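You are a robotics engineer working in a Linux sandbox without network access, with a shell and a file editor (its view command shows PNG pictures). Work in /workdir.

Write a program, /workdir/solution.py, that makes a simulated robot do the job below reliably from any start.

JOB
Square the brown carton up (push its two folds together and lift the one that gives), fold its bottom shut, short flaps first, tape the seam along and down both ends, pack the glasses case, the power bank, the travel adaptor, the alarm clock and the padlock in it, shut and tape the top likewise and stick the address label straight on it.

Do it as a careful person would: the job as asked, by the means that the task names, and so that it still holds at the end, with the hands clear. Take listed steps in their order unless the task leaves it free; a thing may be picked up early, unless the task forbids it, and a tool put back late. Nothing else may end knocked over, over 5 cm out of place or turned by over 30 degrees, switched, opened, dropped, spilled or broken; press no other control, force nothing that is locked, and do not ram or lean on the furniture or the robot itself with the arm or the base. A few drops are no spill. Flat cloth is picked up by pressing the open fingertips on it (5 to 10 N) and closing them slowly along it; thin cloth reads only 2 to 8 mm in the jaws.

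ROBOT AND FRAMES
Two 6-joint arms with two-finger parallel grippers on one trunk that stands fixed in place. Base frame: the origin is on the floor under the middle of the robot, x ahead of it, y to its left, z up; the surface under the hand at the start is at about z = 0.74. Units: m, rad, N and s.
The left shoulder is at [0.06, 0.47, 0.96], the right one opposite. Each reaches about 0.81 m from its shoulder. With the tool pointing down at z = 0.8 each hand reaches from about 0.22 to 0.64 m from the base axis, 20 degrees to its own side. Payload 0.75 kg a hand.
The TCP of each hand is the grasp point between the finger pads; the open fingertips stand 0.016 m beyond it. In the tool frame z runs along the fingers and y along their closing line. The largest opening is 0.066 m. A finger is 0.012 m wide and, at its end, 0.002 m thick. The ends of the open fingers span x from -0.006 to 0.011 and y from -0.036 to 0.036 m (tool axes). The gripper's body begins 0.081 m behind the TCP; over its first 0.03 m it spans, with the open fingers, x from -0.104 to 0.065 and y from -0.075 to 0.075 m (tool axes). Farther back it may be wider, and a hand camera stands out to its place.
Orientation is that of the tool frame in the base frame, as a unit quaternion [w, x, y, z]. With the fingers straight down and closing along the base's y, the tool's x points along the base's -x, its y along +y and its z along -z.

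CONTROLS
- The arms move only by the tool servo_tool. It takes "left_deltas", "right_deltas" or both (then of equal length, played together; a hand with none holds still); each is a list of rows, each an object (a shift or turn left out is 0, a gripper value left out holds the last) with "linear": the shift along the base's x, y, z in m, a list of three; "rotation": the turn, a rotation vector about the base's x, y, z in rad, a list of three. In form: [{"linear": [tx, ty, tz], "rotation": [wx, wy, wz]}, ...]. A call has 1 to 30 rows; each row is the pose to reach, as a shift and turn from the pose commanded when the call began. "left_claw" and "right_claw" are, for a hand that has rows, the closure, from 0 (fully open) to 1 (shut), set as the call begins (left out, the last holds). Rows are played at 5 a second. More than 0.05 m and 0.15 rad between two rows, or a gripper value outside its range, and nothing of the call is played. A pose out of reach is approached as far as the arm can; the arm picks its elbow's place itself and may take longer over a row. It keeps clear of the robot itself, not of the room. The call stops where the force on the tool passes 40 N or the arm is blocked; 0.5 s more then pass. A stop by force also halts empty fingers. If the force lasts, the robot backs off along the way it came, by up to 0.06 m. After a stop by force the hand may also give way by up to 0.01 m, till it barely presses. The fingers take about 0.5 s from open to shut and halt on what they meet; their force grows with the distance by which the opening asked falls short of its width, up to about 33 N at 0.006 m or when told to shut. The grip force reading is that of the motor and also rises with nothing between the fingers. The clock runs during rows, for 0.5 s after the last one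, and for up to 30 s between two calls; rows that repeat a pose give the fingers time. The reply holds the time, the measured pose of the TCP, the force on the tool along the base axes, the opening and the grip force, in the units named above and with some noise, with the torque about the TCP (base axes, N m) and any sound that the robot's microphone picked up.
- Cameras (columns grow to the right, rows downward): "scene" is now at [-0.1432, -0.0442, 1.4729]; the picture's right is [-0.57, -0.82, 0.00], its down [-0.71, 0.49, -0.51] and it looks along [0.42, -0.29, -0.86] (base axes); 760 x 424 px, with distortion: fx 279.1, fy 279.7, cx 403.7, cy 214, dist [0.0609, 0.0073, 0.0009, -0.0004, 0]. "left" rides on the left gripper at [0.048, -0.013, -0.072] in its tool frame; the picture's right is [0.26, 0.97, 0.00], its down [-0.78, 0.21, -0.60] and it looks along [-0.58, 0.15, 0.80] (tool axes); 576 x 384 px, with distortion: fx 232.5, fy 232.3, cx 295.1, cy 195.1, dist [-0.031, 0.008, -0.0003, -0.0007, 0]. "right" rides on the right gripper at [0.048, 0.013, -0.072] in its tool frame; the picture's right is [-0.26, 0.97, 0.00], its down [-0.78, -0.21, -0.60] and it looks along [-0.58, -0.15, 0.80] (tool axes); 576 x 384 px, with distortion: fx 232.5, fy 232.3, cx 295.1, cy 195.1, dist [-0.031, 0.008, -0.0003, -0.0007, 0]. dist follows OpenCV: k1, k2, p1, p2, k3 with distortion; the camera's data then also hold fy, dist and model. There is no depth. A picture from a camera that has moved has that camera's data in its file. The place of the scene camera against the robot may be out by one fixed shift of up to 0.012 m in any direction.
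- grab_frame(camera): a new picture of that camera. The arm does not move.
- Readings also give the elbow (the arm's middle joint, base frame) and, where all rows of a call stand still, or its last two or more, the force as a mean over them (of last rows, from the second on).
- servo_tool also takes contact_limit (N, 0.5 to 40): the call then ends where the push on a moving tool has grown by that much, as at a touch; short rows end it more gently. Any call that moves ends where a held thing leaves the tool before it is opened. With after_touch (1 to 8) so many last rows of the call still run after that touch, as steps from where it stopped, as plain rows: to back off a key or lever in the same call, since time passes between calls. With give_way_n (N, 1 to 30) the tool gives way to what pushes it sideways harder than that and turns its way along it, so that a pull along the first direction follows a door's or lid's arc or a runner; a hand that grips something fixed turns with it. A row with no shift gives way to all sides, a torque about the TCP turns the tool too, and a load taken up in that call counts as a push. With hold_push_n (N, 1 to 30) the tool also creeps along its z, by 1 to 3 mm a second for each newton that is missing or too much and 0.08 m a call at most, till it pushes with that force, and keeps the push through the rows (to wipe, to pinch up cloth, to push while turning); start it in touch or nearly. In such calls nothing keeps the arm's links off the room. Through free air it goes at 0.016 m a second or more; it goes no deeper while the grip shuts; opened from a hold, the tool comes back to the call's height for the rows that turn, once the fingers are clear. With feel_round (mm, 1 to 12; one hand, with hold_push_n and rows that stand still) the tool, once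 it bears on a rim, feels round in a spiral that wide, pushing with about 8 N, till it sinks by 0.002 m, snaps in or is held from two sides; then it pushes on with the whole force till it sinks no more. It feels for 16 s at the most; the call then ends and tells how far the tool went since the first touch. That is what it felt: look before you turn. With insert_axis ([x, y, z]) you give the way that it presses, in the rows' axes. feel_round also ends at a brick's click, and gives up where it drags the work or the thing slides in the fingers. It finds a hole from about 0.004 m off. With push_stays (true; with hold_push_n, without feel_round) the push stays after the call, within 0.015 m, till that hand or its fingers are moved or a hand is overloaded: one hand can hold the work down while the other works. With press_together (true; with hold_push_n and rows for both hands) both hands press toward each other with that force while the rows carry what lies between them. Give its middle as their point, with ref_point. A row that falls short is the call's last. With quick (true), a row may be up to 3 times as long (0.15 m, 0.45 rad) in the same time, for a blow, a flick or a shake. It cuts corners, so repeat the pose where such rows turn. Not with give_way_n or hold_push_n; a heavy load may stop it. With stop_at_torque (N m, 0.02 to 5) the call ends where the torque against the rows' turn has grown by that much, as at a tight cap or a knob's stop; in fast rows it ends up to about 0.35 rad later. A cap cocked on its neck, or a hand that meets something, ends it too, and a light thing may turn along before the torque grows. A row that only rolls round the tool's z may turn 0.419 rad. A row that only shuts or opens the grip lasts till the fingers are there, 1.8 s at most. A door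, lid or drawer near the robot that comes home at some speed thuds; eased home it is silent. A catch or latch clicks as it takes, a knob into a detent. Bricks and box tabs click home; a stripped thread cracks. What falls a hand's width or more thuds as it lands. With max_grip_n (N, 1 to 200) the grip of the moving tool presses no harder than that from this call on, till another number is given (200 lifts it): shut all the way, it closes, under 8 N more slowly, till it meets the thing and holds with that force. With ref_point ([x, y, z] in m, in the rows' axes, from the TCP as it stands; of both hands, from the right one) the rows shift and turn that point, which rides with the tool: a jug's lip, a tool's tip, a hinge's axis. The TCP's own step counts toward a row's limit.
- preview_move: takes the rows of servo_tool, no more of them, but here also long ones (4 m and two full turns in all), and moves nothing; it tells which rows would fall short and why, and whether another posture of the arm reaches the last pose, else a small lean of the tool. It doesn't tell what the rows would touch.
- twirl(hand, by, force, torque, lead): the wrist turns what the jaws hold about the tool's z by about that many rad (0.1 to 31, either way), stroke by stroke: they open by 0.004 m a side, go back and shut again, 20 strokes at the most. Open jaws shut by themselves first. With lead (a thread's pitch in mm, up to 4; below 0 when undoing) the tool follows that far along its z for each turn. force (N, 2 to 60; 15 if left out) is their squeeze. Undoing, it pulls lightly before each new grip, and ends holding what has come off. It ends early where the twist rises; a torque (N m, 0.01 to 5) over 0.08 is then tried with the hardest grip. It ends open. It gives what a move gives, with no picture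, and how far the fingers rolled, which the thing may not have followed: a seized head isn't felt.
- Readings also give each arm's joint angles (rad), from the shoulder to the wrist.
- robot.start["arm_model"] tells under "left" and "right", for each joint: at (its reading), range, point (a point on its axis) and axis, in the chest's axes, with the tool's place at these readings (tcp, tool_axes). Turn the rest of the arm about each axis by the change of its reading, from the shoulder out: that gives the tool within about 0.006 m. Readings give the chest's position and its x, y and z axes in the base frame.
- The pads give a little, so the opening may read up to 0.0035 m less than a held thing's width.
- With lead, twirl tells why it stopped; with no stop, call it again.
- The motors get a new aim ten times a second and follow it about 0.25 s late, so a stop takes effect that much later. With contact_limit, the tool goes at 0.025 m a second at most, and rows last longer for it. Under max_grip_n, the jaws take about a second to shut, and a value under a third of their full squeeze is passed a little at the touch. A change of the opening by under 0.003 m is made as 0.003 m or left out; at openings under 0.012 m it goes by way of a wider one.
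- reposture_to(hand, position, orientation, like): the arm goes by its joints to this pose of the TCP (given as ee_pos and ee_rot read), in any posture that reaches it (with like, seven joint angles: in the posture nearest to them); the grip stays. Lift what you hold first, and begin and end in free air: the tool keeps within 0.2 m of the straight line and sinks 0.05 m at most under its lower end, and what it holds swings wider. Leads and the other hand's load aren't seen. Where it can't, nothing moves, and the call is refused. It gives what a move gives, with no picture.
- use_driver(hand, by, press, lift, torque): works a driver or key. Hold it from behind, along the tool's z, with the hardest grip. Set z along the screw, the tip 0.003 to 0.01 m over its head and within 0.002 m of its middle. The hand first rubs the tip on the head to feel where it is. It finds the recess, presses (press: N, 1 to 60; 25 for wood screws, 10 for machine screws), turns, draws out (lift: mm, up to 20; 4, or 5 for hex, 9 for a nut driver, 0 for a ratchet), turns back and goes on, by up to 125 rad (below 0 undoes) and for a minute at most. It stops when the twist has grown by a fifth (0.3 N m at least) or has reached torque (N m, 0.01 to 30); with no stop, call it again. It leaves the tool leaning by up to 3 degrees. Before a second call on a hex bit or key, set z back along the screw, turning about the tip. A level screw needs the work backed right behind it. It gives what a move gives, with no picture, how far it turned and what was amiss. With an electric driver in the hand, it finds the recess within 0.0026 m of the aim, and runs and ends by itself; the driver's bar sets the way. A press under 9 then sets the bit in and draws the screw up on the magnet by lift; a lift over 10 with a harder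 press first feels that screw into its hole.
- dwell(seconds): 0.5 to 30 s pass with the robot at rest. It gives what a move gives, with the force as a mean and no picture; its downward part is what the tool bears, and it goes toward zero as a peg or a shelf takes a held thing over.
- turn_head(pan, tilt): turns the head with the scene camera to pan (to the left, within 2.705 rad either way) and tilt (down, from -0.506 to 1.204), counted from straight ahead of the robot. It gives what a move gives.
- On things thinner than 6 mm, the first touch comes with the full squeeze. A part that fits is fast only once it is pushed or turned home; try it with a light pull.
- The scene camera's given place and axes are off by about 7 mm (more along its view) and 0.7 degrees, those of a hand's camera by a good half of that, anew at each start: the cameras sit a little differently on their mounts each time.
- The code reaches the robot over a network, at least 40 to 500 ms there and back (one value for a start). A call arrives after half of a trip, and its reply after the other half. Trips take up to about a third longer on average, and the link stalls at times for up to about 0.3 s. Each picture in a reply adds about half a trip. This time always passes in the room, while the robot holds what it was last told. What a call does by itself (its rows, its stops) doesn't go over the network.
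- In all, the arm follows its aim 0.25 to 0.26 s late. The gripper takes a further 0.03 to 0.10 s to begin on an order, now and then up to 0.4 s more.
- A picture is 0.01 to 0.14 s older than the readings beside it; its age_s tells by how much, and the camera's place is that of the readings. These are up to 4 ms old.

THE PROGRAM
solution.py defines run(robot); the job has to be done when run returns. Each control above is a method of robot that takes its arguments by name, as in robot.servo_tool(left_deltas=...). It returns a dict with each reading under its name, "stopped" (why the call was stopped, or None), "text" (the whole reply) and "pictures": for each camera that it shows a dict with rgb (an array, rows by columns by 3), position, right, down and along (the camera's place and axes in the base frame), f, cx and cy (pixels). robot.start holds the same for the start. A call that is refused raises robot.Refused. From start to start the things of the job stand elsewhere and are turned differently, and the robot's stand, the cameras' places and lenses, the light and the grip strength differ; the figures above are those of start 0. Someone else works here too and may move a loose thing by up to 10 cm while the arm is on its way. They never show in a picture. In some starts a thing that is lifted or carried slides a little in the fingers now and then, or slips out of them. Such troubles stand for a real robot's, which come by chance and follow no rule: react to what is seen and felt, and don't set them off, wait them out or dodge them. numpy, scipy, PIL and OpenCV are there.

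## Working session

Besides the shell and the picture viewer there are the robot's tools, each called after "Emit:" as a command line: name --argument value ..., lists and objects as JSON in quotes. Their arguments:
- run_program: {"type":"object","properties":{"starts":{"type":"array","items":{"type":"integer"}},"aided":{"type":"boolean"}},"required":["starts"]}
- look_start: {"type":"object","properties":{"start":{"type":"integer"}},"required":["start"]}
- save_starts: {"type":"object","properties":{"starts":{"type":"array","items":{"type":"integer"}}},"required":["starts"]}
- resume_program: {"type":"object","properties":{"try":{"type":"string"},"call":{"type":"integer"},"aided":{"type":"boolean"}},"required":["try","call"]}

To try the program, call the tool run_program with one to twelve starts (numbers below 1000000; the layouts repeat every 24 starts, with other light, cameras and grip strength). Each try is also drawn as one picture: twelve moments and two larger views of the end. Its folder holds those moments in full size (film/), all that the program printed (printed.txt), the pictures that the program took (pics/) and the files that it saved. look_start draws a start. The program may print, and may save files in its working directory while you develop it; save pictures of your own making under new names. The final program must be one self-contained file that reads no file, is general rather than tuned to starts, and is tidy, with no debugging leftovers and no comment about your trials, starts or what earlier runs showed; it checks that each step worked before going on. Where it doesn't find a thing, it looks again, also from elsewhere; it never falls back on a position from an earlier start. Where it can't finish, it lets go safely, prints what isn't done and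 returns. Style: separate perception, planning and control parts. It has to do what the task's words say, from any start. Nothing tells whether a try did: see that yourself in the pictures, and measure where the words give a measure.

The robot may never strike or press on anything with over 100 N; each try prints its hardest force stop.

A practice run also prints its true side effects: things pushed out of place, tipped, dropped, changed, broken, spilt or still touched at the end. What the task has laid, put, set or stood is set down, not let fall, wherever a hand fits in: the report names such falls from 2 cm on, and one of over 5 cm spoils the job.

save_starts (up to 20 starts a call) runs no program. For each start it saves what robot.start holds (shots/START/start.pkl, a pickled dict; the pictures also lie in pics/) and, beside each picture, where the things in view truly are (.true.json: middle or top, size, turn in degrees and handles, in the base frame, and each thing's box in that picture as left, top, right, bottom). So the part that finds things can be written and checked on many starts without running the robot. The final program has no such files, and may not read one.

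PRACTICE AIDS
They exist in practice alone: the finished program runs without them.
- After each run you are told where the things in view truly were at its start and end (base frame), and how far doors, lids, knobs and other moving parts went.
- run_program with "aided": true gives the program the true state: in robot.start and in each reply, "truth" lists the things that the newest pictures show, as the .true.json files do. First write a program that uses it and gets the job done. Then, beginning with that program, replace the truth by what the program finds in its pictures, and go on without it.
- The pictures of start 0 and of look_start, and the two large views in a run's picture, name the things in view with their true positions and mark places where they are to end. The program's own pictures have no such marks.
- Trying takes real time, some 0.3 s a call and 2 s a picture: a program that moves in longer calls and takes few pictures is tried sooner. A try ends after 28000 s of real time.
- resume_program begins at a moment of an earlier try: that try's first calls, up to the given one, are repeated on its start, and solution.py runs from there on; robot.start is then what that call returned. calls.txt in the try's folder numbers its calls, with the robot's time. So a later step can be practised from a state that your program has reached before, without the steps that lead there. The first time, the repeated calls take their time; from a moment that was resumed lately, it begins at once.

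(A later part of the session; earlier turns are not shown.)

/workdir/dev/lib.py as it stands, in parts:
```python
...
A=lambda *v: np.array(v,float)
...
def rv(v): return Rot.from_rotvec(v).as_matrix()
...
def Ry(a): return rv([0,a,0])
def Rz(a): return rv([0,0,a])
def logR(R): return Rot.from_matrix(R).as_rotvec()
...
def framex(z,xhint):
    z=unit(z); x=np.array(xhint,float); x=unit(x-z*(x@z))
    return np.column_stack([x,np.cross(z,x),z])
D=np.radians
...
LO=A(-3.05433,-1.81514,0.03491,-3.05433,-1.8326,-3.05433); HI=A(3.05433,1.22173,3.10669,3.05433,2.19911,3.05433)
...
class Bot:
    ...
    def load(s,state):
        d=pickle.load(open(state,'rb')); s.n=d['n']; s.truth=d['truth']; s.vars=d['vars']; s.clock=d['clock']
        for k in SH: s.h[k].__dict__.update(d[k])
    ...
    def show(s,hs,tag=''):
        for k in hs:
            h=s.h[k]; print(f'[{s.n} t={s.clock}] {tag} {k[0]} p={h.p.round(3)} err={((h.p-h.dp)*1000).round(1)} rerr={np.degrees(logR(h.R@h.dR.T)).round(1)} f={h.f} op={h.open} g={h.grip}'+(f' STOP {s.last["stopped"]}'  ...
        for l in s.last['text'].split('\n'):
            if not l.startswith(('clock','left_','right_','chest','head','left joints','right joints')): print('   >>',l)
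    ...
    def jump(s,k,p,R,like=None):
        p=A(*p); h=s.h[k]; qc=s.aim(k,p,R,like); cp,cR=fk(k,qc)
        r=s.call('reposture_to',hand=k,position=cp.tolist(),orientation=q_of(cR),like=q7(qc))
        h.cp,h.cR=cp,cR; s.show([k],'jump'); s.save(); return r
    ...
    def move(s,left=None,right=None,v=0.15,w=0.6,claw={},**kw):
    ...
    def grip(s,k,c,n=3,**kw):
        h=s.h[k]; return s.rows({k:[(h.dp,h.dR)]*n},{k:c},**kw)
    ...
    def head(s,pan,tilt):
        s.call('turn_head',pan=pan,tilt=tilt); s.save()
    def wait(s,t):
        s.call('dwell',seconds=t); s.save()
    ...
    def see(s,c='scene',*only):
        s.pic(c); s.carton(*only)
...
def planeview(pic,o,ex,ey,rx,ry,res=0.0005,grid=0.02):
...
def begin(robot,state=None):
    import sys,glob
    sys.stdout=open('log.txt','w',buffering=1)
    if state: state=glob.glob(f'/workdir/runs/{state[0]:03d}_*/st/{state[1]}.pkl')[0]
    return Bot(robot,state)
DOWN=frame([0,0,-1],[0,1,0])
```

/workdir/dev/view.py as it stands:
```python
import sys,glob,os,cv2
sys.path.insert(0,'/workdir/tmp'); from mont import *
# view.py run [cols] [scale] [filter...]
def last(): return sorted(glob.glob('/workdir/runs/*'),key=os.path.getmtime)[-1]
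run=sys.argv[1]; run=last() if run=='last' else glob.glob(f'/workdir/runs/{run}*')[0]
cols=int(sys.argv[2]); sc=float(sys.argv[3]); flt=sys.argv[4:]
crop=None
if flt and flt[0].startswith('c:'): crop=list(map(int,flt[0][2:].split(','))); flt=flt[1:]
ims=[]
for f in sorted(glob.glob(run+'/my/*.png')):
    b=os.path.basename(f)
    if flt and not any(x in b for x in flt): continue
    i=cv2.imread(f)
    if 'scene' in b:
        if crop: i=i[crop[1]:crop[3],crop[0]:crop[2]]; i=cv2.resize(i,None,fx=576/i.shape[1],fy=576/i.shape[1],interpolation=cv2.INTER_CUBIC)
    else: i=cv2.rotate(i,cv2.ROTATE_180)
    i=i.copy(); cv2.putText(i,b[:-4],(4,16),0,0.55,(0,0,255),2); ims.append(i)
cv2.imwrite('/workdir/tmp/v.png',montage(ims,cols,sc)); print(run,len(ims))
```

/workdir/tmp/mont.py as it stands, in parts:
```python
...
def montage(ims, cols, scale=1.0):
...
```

View /workdir/tmp/v.png

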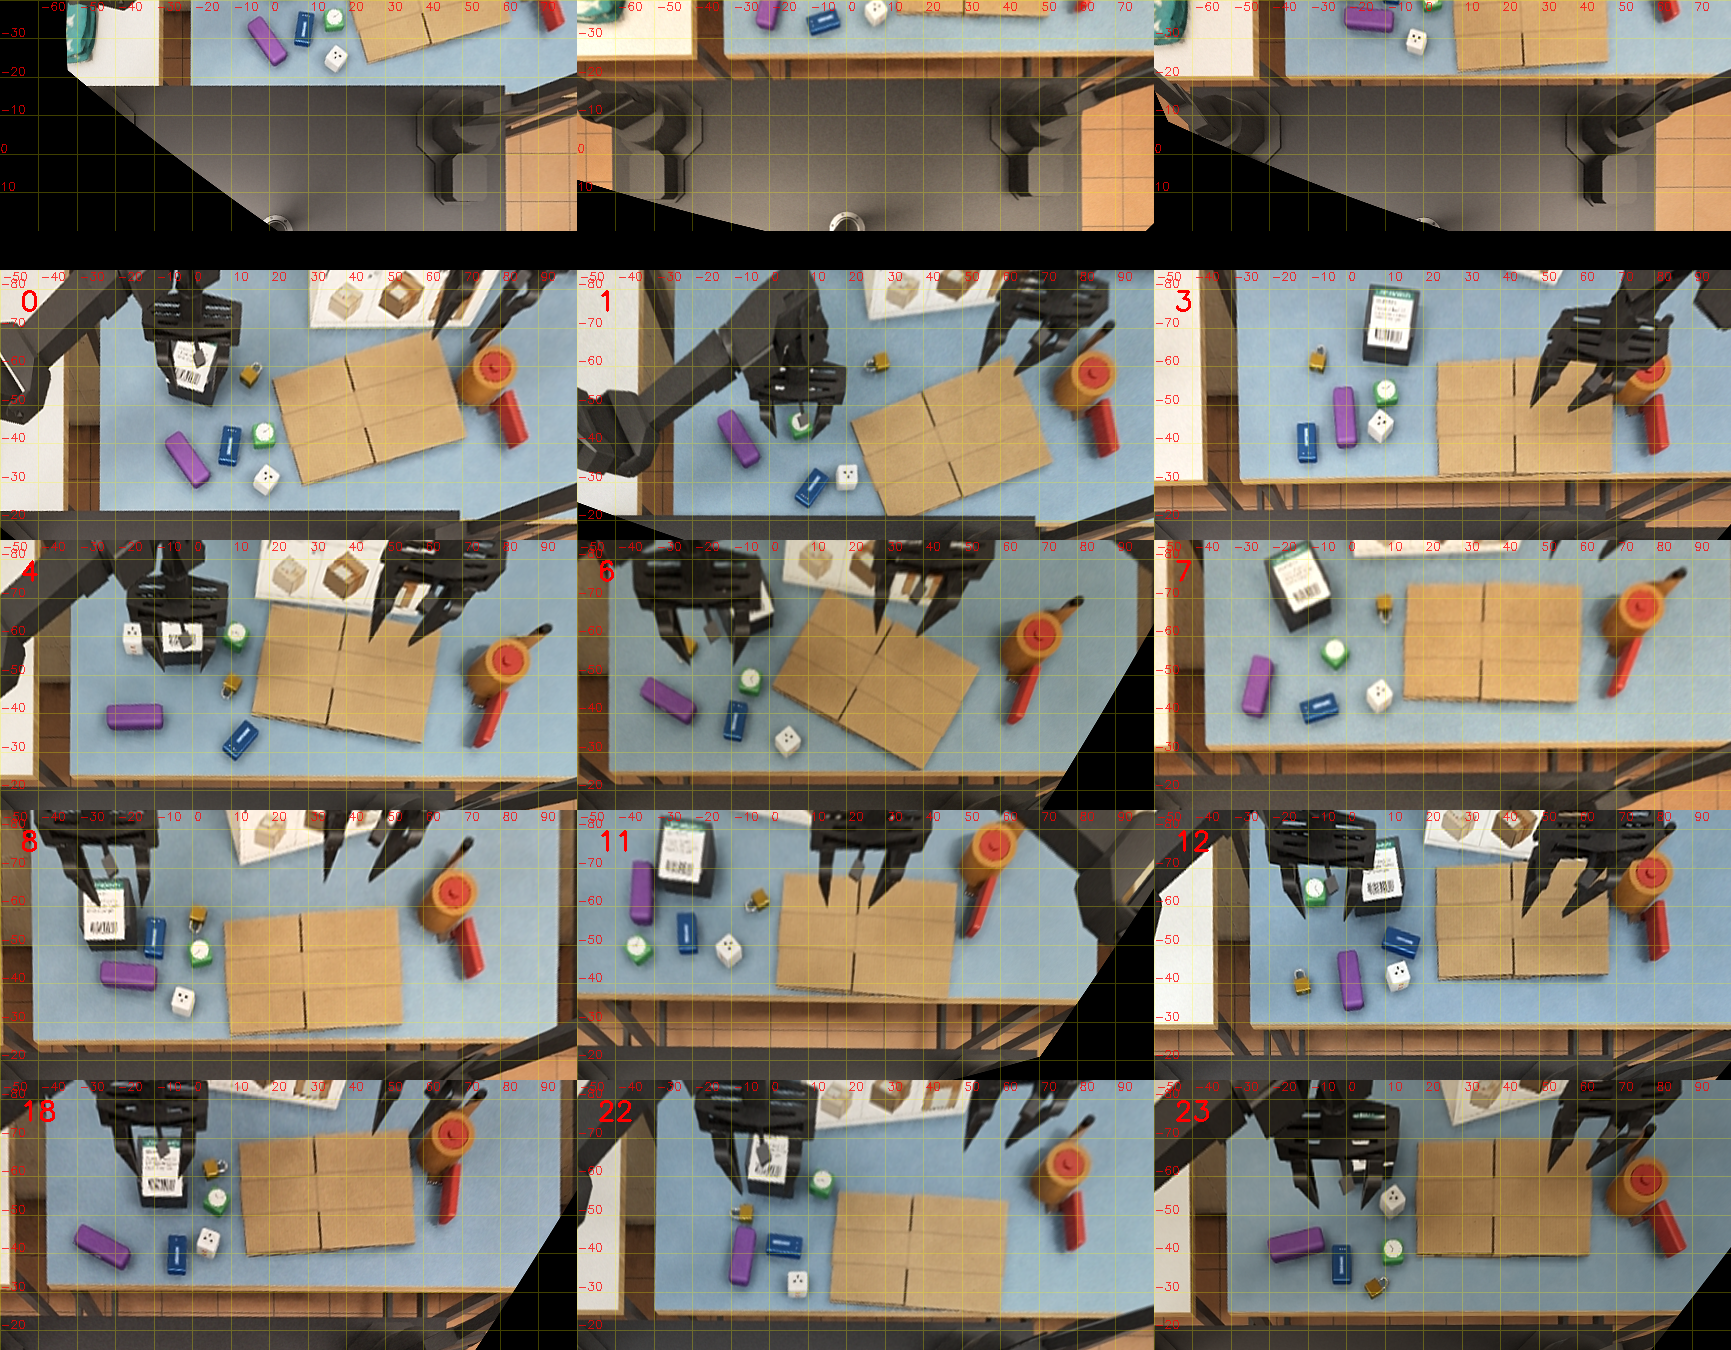

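```bash
cd /workdir
cat > solution.py <<'E'
import sys; sys.path.insert(0,'/workdir/dev')
from lib import *
def run(robot):
    b=begin(robot); b.head(-0.4,0.85)
    b.jump('right',[0.56,-0.585,0.93],framex([-0.6,0.1,-1],[-1,0,0])); b.see('right','gun')
    b.jump('right',[0.63,-0.575,0.86],framex([-0.3,0.1,-1],[-1,0,0])); b.see('right','gun')
    b.jump('right',[0.42,-0.60,0.88],framex([-0.6,0.1,-1],[-1,0,0])); b.see('right','gun')
    b.jump('right',[0.42,-0.45,0.88],DOWN)
    b.jump('right',[0.33,-0.25,0.80],framex([0.75,0.3,-0.7],[0,0,-1])); b.see('right')
    b.jump('right',[0.33,-0.25,0.90],DOWN)
E
```

```text
(no output)
```

Emit:
run_program --starts '[14]' --aided true

```text
start 14: the program crashed; ended at 2 s after 1 calls; force stops 0; side effects: none; picture: runs/011_start14/film.png
truly, at the start (base frame, m): brown carton middle [0.497, -0.145, 0.742], turned -90.0 degrees; glasses case middle [0.437, 0.213, 0.757], turned -2.0 degrees; brown carton inside top [0.455, -0.145, 0.841], turned -90.0 degrees; power bank middle [0.427, 0.128, 0.751], turned 3.0 degrees; travel adaptor middle [0.559, 0.03, 0.759], turned -88.0 degrees; alarm clock middle [0.487, 0.043, 0.752], turned -95.0 degrees; padlock middle [0.41, 0.307, 0.749], turned -45.0 degrees; address label middle [0.63, 0.168, 0.815], turned -90.0 degrees; brown carton left bottom flap middle [0.403, -0.117, 0.749], turned to 0.0 degrees (shut 90.0, open 0.0); brown carton front bottom flap middle [0.399, -0.145, 0.742], turned to 0.0 degrees (shut 90.0, open 0.0); label feeder middle [0.648, 0.168, 0.777], turned -90.0 degrees; brown carton left wall middle [0.497, -0.117, 0.749], turned to 2.0 degrees (shut 90.0, open 0.0); brown carton back bottom flap middle [0.399,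 -0.34, 0.752], turned to 0.0 degrees (shut 90.0, open 0.0); brown carton right bottom flap middle [0.403, -0.368, 0.745], turned to -0.0 degrees (shut 90.0, open 0.0)
truly, at the end (base frame, m): brown carton middle [0.497, -0.145, 0.742], turned -90.0 degrees; glasses case middle [0.437, 0.213, 0.757], turned -2.0 degrees; brown carton inside top [0.455, -0.145, 0.841], turned -90.0 degrees; power bank middle [0.427, 0.128, 0.751], turned 3.0 degrees; travel adaptor middle [0.559, 0.03, 0.759], turned -88.0 degrees; alarm clock middle [0.487, 0.043, 0.752], turned -95.0 degrees; padlock middle [0.41, 0.307, 0.749], turned -45.0 degrees; address label middle [0.63, 0.168, 0.815], turned -90.0 degrees; brown carton left bottom flap middle [0.403, -0.117, 0.749], turned to 0.0 degrees (shut 90.0, open 0.0); brown carton front bottom flap middle [0.399, -0.145, 0.742], turned to 0.0 degrees (shut 90.0, open 0.0); label feeder middle [0.648, 0.168, 0.777], turned -90.0 degrees; brown carton left wall middle [0.497, -0.117, 0.749], turned to 2.0 degrees (shut 90.0, open 0.0); brown carton back bottom flap middle [0.399, -0.34, 0.752], turned to 0.0 degrees (shut 90.0, open 0.0); brown carton right bottom flap middle [0.403, -0.368, 0.745], turned to -0.0 degrees (shut 90.0, open 0.0)
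truly, parts that move: brown carton left bottom flap turns from 90 (shut) to 0 (open) degrees: 0 at the start, 0 to 0 on the way, 0 at the end; brown carton front bottom flap turns from 90 (shut) to 0 (open) degrees: 0 at the start, 0 to 0 on the way, 0 at the end; brown carton left wall turns from 90 (shut) to 0 (open) degrees: 2 at the start, 2 to 2 on the way, 2 at the end; brown carton back bottom flap turns from 90 (shut) to 0 (open) degrees: 0 at the start, 0 to 0 on the way, 0 at the end; brown carton right bottom flap turns from 90 (shut) to 0 (open) degrees: -0 at the start, -0 to -0 on the way, -0 at the end
Traceback (most recent call last):
  File "solution.py", line 5, in run
    b.jump('right',[0.56,-0.585,0.93],framex([-0.6,0.1,-1],[-1,0,0])); b.see('right','gun')
    ~~~~~~^^^^^^^^^^^^^^^^^^^^^^^^^^^^^^^^^^^^^^^^^^^^^^^^^^^^^^^^^^^
  File "/workdir/dev/lib.py", line 106, in jump
    p=A(*p); h=s.h[k]; qc=s.aim(k,p,R,like); cp,cR=fk(k,qc)
                          ~~~~~^^^^^^^^^^^^
  File "/workdir/dev/lib.py", line 100, in aim
    h=s.h[k]; q=near(k,p,R,h.dq) if q is None else q
                ~~~~^^^^^^^^^^^^
  File "/workdir/dev/lib.py", line 61, in near
    if not s: raise ValueError(f'no ik {h} {p} {R[:,2]}')
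              ^^^^^^^^^^^^^^^^^^^^^^^^^^^^^^^^^^^^^^^^^^^
ValueError: no ik right [ 0.56  -0.585  0.93 ] [-0.5126  0.0854 -0.8544]
```

```bash
cd /workdir; python3 - <<'E'
import sys,glob; sys.path[:0]=['dev','tmp']
from lib import *; from mont import *
fs=sorted(glob.glob('runs/011_start14/my/*.pkl')); P=[pickle.load(open(f,'rb'))['pic'] for f in fs]
ex=Rz(D(5))@A(1,0,0); ey=Rz(D(5))@A(0,1,0)
ims=[planeview(P[0],A(0.511,-0.57,0.793),ex,-ey,(-0.17,0.17),(-0.085,0.085),res=0.0004,grid=0.01),
planeview(P[2],A(0.511,-0.57,0.786),ex,-ey,(-0.17,0.17),(-0.085,0.085),res=0.0004,grid=0.01),
planeview(P[1],A(0.511,-0.57,0.793),ex,-ey,(0.03,0.17),(-0.05,0.04),res=0.0002,grid=0.01),
cv2.resize(cv2.rotate(P[3]['rgb'][:,:,::-1].copy(),cv2.ROTATE_180),None,fx=1.2,fy=1.2)]
cv2.imwrite('tmp/v.png',montage(ims,2))
E
```

```text
Traceback (most recent call last):
  File "<stdin>", line 5, in <module>
IndexError: list index out of range
```

View /workdir/tmp/v.png

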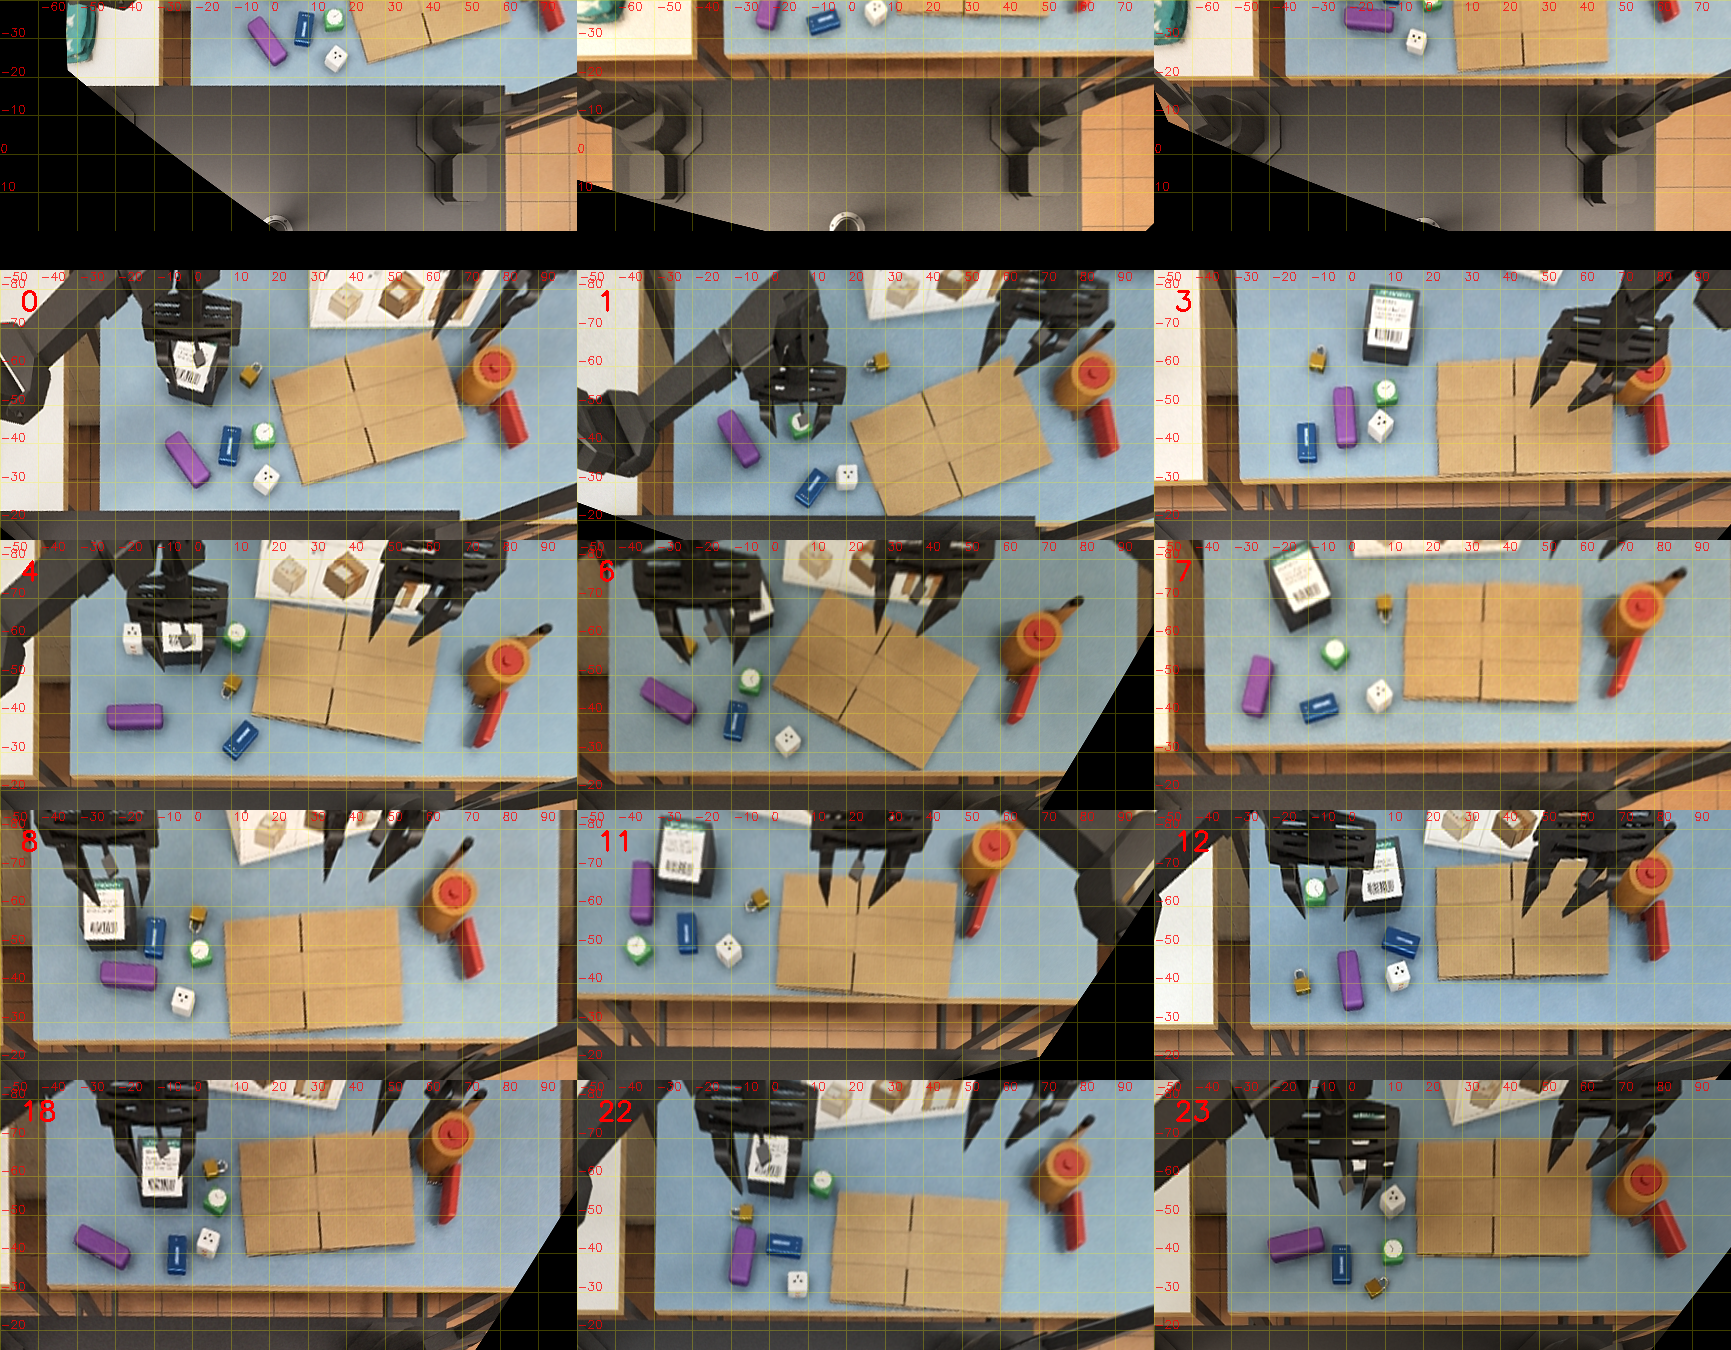

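```bash
cd /workdir; cat > dev/dry <<'E'
#!/usr/bin/env python3
import sys,os,pickle,runpy,io; sys.path.insert(0,'/workdir/dev')
import lib; from lib import *
os.makedirs('/workdir/tmp/dry',exist_ok=True); os.chdir('/workdir/tmp/dry')
class R:
    class Refused(Exception): pass
    start=pickle.load(open('/workdir/shots/14/start.pkl','rb'))
def call(s,name,**kw):
    s.n+=1
    for k,h in s.h.items():
        if hasattr(h,'dq'): h.p,h.R,h.q=h.dp,h.dR,h.dq-h.off
        if k+'_deltas' in kw:
            p=np.zeros(3);Q=np.eye(3)
            for d in kw[k+'_deltas']:
                p2=A(*d['linear']);Q2=rv(d['rotation'])
                if np.linalg.norm(p2-p)>0.05 or np.linalg.norm(logR(Q2@Q.T))>0.15: sys.stderr.write(f'step too big call {s.n} {k}\n')
                p,Q=p2,Q2
    s.last={'stopped':None,'text':'','pictures':R.start['pictures']}; return s.last
Bot.call=call; Bot.save=lambda s:None; Bot.pic=lambda s,c,t=None:call(s,'x')['pictures'][c]
oa=Bot.aim
def aim(s,k,p,R_,q=None):
    q0=s.h[k].dq; r=oa(s,k,p,R_,q)
    if np.abs(r-q0).max()>0.6 and sys._getframe(1).f_code.co_name!='jump': sys.stderr.write(f'joint jump call {s.n} {k} {q0.round(2)} {r.round(2)}\n')
    if np.any(r<LO+0.01) or np.any(r>HI-0.01): sys.stderr.write(f'limit call {s.n} {k} {r.round(2)}\n')
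    return r
Bot.aim=aim
runpy.run_path('/workdir/solution.py')['run'](R()); sys.stderr.write('dry ok\n')
E
chmod +x dev/dry
sed -i 's/\[0.56,-0.585,0.93\],framex(\[-0.6,0.1,-1\]/[0.52,-0.585,0.92],framex([-0.45,0.1,-1]/; s/\[0.63,-0.575,0.86\],framex(\[-0.3,0.1,-1\]/[0.60,-0.575,0.85],framex([-0.1,0.1,-1]/' solution.py; dev/dry 2>&1 | tail -3
```

```text
dry ok
```

Emit:
run_program --starts '[14]' --aided true

```text
start 14: the program ran to its end; ended at 17 s after 11 calls; force stops 0; side effects: none; picture: runs/012_start14/film.png
truly, at the start (base frame, m): brown carton middle [0.497, -0.145, 0.742], turned -90.0 degrees; glasses case middle [0.437, 0.213, 0.757], turned -2.0 degrees; brown carton inside top [0.455, -0.145, 0.841], turned -90.0 degrees; power bank middle [0.427, 0.128, 0.751], turned 3.0 degrees; travel adaptor middle [0.559, 0.03, 0.759], turned -88.0 degrees; alarm clock middle [0.487, 0.043, 0.752], turned -95.0 degrees; padlock middle [0.41, 0.307, 0.749], turned -45.0 degrees; address label middle [0.63, 0.168, 0.815], turned -90.0 degrees; brown carton left bottom flap middle [0.403, -0.117, 0.749], turned to 0.0 degrees (shut 90.0, open 0.0); brown carton front bottom flap middle [0.399, -0.145, 0.742], turned to 0.0 degrees (shut 90.0, open 0.0); label feeder middle [0.648, 0.168, 0.777], turned -90.0 degrees; brown carton left wall middle [0.497, -0.117, 0.749], turned to 2.0 degrees (shut 90.0, open 0.0); brown carton back bottom flap middle [0.399, -0.34, 0.752], turned to 0.0 degrees (shut 90.0, open 0.0); brown carton right bottom flap middle [0.403, -0.368, 0.745], turned to -0.0 degrees (shut 90.0, open 0.0)
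truly, at the end (base frame, m): brown carton middle [0.497, -0.145, 0.742], turned -90.0 degrees; glasses case middle [0.437, 0.213, 0.757], turned -2.0 degrees; brown carton inside top [0.455, -0.145, 0.841], turned -90.0 degrees; power bank middle [0.427, 0.128, 0.751], turned 3.0 degrees; travel adaptor middle [0.559, 0.03, 0.759], turned -88.0 degrees; alarm clock middle [0.487, 0.043, 0.752], turned -95.0 degrees; padlock middle [0.41, 0.307, 0.749], turned -45.0 degrees; address label middle [0.63, 0.168, 0.815], turned -90.0 degrees; brown carton back bottom flap middle [0.399, -0.34, 0.752], turned to 0.0 degrees (shut 90.0, open 0.0); brown carton front bottom flap middle [0.399, -0.145, 0.742], turned to 0.0 degrees (shut 90.0, open 0.0); brown carton left bottom flap middle [0.403, -0.117, 0.749], turned to 0.0 degrees (shut 90.0, open 0.0); brown carton back wall middle [0.497, -0.34, 0.752], turned to 178.0 degrees (shut 90.0, open 0.0); brown carton left wall middle [0.497, -0.117, 0.749], turned to 2.0 degrees (shut 90.0, open 0.0); brown carton back top flap middle [0.595, -0.34, 0.752], turned to 0.0 degrees (shut 90.0, open 0.0); brown carton front top flap middle [0.595, -0.145, 0.742], turned to 0.0 degrees (shut 90.0, open 0.0); brown carton left top flap middle [0.591, -0.117, 0.749], turned to 0.0 degrees (shut 90.0, open 0.0)
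truly, parts that move: brown carton left bottom flap turns from 90 (shut) to 0 (open) degrees: 0 at the start, 0 to 0 on the way, 0 at the end; brown carton front bottom flap turns from 90 (shut) to 0 (open) degrees: 0 at the start, 0 to 0 on the way, 0 at the end; brown carton left wall turns from 90 (shut) to 0 (open) degrees: 2 at the start, 2 to 2 on the way, 2 at the end; brown carton back bottom flap turns from 90 (shut) to 0 (open) degrees: 0 at the start, 0 to 0 on the way, 0 at the end; brown carton right bottom flap turns from 90 (shut) to 0 (open) degrees: -0 at the start, -0 to -0 on the way, -0 at the end; brown carton back wall turns from 90 (shut) to 0 (open) degrees: 178 at the start, 178 to 178 on the way, 178 at the end; brown carton back top flap turns from 90 (shut) to 0 (open) degrees: 0 at the start, 0 to 0 on the way, 0 at the end; brown carton right wall turns from 90 (shut) to 0 (open) degrees: 2 at the start, 2 to 2 on the way, 2 at the end
```

```bash
cd /workdir; rm tmp/v.png; python3 - <<'E'
import sys,glob; sys.path[:0]=['dev','tmp']
from lib import *; from mont import *
fs=sorted(glob.glob('runs/012_start14/my/*.pkl')); P=[pickle.load(open(f,'rb'))['pic'] for f in fs]
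ex=Rz(D(5))@A(1,0,0); ey=Rz(D(5))@A(0,1,0)
ims=[planeview(P[0],A(0.511,-0.57,0.793),ex,-ey,(-0.17,0.17),(-0.085,0.085),res=0.0004,grid=0.01),
planeview(P[2],A(0.511,-0.57,0.786),ex,-ey,(-0.17,0.17),(-0.085,0.085),res=0.0004,grid=0.01),
planeview(P[1],A(0.511,-0.57,0.793),ex,-ey,(0.03,0.17),(-0.05,0.04),res=0.0002,grid=0.01),
cv2.resize(cv2.rotate(P[3]['rgb'][:,:,::-1].copy(),cv2.ROTATE_180),None,fx=1.2,fy=1.2)]
cv2.imwrite('tmp/v.png',montage(ims,2))
E
```

```text
(no output)
```

View /workdir/tmp/v.png

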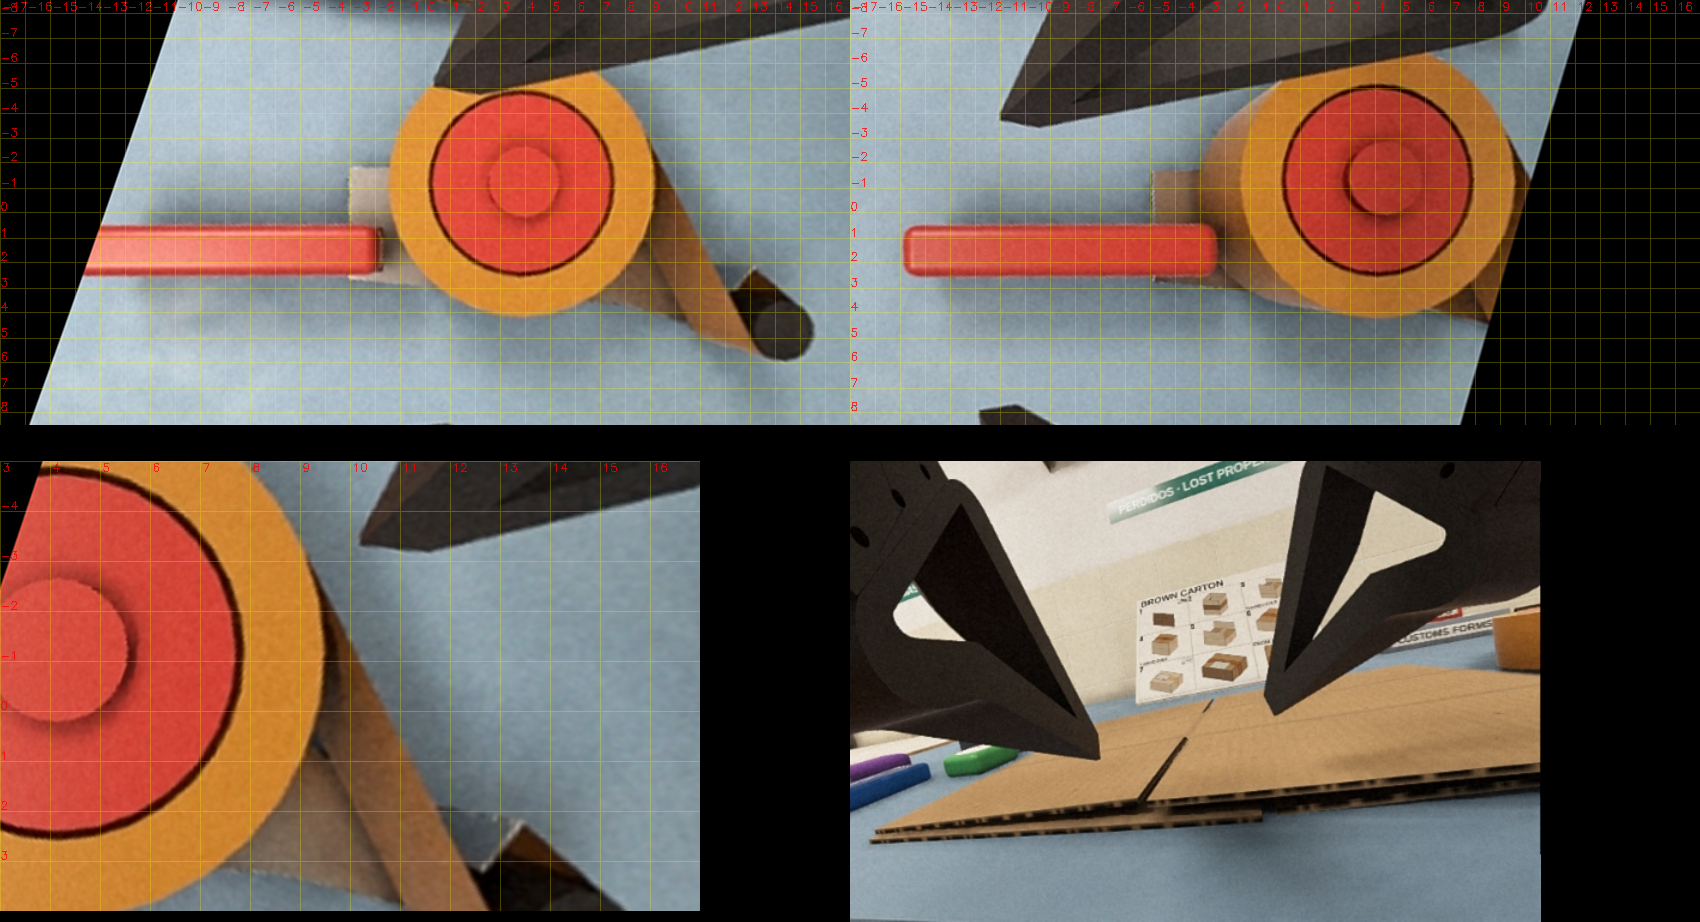

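```bash
cd /workdir
cat > solution.py <<'E'
import sys; sys.path.insert(0,'/workdir/dev')
from lib import *
def run(robot):
    b=begin(robot,(12,11)); H=b.h['right']
    G=Rz(D(5)); g=A(0.511,-0.57,0.769); R=G@DOWN; p=g+G@A(-0.05,-0.017,-0.007)
    b.jump('right',p+A(0,0,0.08),R); b.move(right=(p,R),v=0.06); b.see('right','gun')
    b.grip('right',1,5); b.see('right','gun')
    H.load=(0.35,A(-0.08,0,0))
    b.move(right=(p+A(0,0,0.08),R),v=0.05); b.see('right','gun'); b.see('scene','gun')
    b.wait(5); b.show(['right']); b.see('scene','gun')
    b.move(right=(A(0.47,-0.45,1.0),R),v=0.1); b.see('scene','gun')
    b.move(right=(A(0.50,-0.25,1.03),Ry(D(-45))@DOWN),v=0.1); b.see('scene','gun')
E
dev/dry
```

```text
dry ok
```

Emit:
resume_program --try "012_start14" --call 11 --aided true

```text
start 14: the program ran to its end; ended at 41 s after 14 calls; force stops 0; side effects: post gun is still touched; picture: runs/013_start14/film.png
truly, at the start (base frame, m): brown carton middle [0.497, -0.145, 0.742], turned -90.0 degrees; glasses case middle [0.437, 0.213, 0.757], turned -2.0 degrees; brown carton inside top [0.455, -0.145, 0.841], turned -90.0 degrees; power bank middle [0.427, 0.128, 0.751], turned 3.0 degrees; travel adaptor middle [0.559, 0.03, 0.759], turned -88.0 degrees; alarm clock middle [0.487, 0.043, 0.752], turned -95.0 degrees; padlock middle [0.41, 0.307, 0.749], turned -45.0 degrees; address label middle [0.63, 0.168, 0.815], turned -90.0 degrees; brown carton left bottom flap middle [0.403, -0.117, 0.749], turned to 0.0 degrees (shut 90.0, open 0.0); brown carton front bottom flap middle [0.399, -0.145, 0.742], turned to 0.0 degrees (shut 90.0, open 0.0); label feeder middle [0.648, 0.168, 0.777], turned -90.0 degrees; brown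 carton left wall middle [0.497, -0.117, 0.749], turned to 2.0 degrees (shut 90.0, open 0.0); brown carton back bottom flap middle [0.399, -0.34, 0.752], turned to 0.0 degrees (shut 90.0, open 0.0); brown carton right bottom flap middle [0.403, -0.368, 0.745], turned to -0.0 degrees (shut 90.0, open 0.0)
truly, at the end (base frame, m): brown carton middle [0.497, -0.145, 0.742], turned -90.0 degrees; glasses case middle [0.437, 0.213, 0.757], turned -2.0 degrees; brown carton inside top [0.455, -0.145, 0.841], turned -90.0 degrees; power bank middle [0.427, 0.128, 0.751], turned 3.0 degrees; travel adaptor middle [0.559, 0.03, 0.759], turned -88.0 degrees; alarm clock middle [0.487, 0.043, 0.752], turned -95.0 degrees; padlock middle [0.41, 0.307, 0.749], turned -45.0 degrees; address label middle [0.63, 0.168, 0.815], turned -90.0 degrees; red tape gun middle [0.555, -0.236, 1.043], turned 1.0 degrees; brown carton back wall middle [0.497, -0.34, 0.752], turned to 178.0 degrees (shut 90.0, open 0.0); brown carton back top flap middle [0.595, -0.34, 0.752], turned to 0.0 degrees (shut 90.0, open 0.0); brown carton back bottom flap middle [0.399, -0.34, 0.752], turned to 0.0 degrees (shut 90.0, open 0.0); brown carton left wall middle [0.497, -0.117, 0.749], turned to 2.0 degrees (shut 90.0, open 0.0); brown carton right bottom flap middle [0.403, -0.368, 0.745], turned to -0.0 degrees (shut 90.0, open 0.0); brown carton front top flap middle [0.595, -0.145, 0.742], turned to 0.0 degrees (shut 90.0, open 0.0); brown carton front bottom flap middle [0.399, -0.145, 0.742], turned to 0.0 degrees (shut 90.0, open 0.0)
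truly, parts that move: brown carton left bottom flap turns from 90 (shut) to 0 (open) degrees: 0 at the start, 0 to 0 on the way, 0 at the end; brown carton front bottom flap turns from 90 (shut) to 0 (open) degrees: 0 at the start, 0 to 0 on the way, 0 at the end; brown carton left wall turns from 90 (shut) to 0 (open) degrees: 2 at the start, 2 to 2 on the way, 2 at the end; brown carton back bottom flap turns from 90 (shut) to 0 (open) degrees: 0 at the start, 0 to 0 on the way, 0 at the end; brown carton right bottom flap turns from 90 (shut) to 0 (open) degrees: -0 at the start, -0 to -0 on the way, -0 at the end; brown carton back wall turns from 90 (shut) to 0 (open) degrees: 178 at the start, 178 to 178 on the way, 178 at the end; brown carton back top flap turns from 90 (shut) to 0 (open) degrees: 0 at the start, 0 to 0 on the way, 0 at the end; brown carton front top flap turns from 90 (shut) to 0 (open) degrees: 0 at the start, 0 to 0 on the way, 0 at the end
```

```bash
cd /workdir; dev/log; python3 dev/view.py last 4 0.8 c:230,30,610,283
```

```text
/workdir/runs/013_start14/
[12 t=18.7] jump r p=[ 0.462 -0.592 0.843] err=[-0.2 -0.9 0.9] rerr=[-0.2 -0. -0.2] f=[-7.2 2.3 2.3] op=0.066 g=0.1
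[13 t=20.9] rows r p=[ 0.463 -0.592 0.764] err=[ 0.2 -1. 2.1] rerr=[-0.2 -0.3 0.5] f=[ 1.2 -0.4 3.3] op=0.066 g=0.1
 T back=178 backB=0 backT=0 right=2 rightB=-0 rightT=-0 | carton [0.497, -0.145, 0.742] yaw -90.0 tilt 0; gun [0.511, -0.57, 0.769] yaw 5.0 tilt 0
[15 t=23.6] rows r p=[ 0.463 -0.592 0.764] err=[ 0.2 -0.8 1.6] rerr=[-0.2 -0.1 0.5] f=[-3.6 1.4 6. ] op=0.0217 g=21.3
 T back=178 backB=0 backT=0 leftB=0 right=2 rightB=-0 | carton [0.497, -0.145, 0.742] yaw -90.0 tilt 0; gun [0.511, -0.573, 0.769] yaw 6.0 tilt 0
[17 t=26.5] rows r p=[ 0.464 -0.592 0.842] err=[ 1.4 -1. 0.2] rerr=[-0.1 -0.2 0.6] f=[ 2.6 0.7 -9.9] op=0.022 g=20.8
 T back=178 backB=0 backT=0 leftB=0 right=2 rightB=-0 | carton [0.497, -0.145, 0.742] yaw -90.0 tilt 0; gun [0.514, -0.574, 0.825] yaw 6.0 tilt 24
 T back=178 backB=0 backT=0 leftB=0 right=2 rightB=-0 | carton [0.497, -0.145, 0.742] yaw -90.0 tilt 0; gun [0.514, -0.574, 0.825] yaw 6.0 tilt 24
[20 t=33.3] r p=[ 0.465 -0.593 0.845] err=[ 2.5 -1.7 2.7] rerr=[-0.1 -0.5 0.7] f=[ 3.6 -0.3 -10.3] op=0.0217 g=21.1
 T back=178 backB=0 backT=0 leftB=0 right=2 rightB=-0 | carton [0.497, -0.145, 0.742] yaw -90.0 tilt 0; gun [0.515, -0.574, 0.826] yaw 6.0 tilt 24
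[22 t=36.8] rows r p=[ 0.47 -0.45 0.998] err=[-0.2 0.4 -1.9] rerr=[-0.3 0.4 0.5] f=[ 3.9 0.3 -9.6] op=0.0217 g=20.6
 T back=178 backB=0 backT=0 leftB=0 right=2 rightB=-0 | carton [0.497, -0.145, 0.742] yaw -90.0 tilt 0; gun [0.516, -0.432, 0.969] yaw 5.0 tilt 37
[24 t=40.3] rows r p=[ 0.499 -0.25 1.028] err=[-1. 0.4 -2. ] rerr=[-0.4 0.6 0.4] f=[-3.8 -2.8 -1.7] op=0.0217 g=21.1
 T back=178 backB=0 backT=0 frontT=0 left=2 right=2 rightB=-0 | carton [0.497, -0.145, 0.742] yaw -90.0 tilt 0; gun [0.555, -0.236, 1.043] yaw 1.0 tilt 8
/workdir/runs/013_start14 7
```

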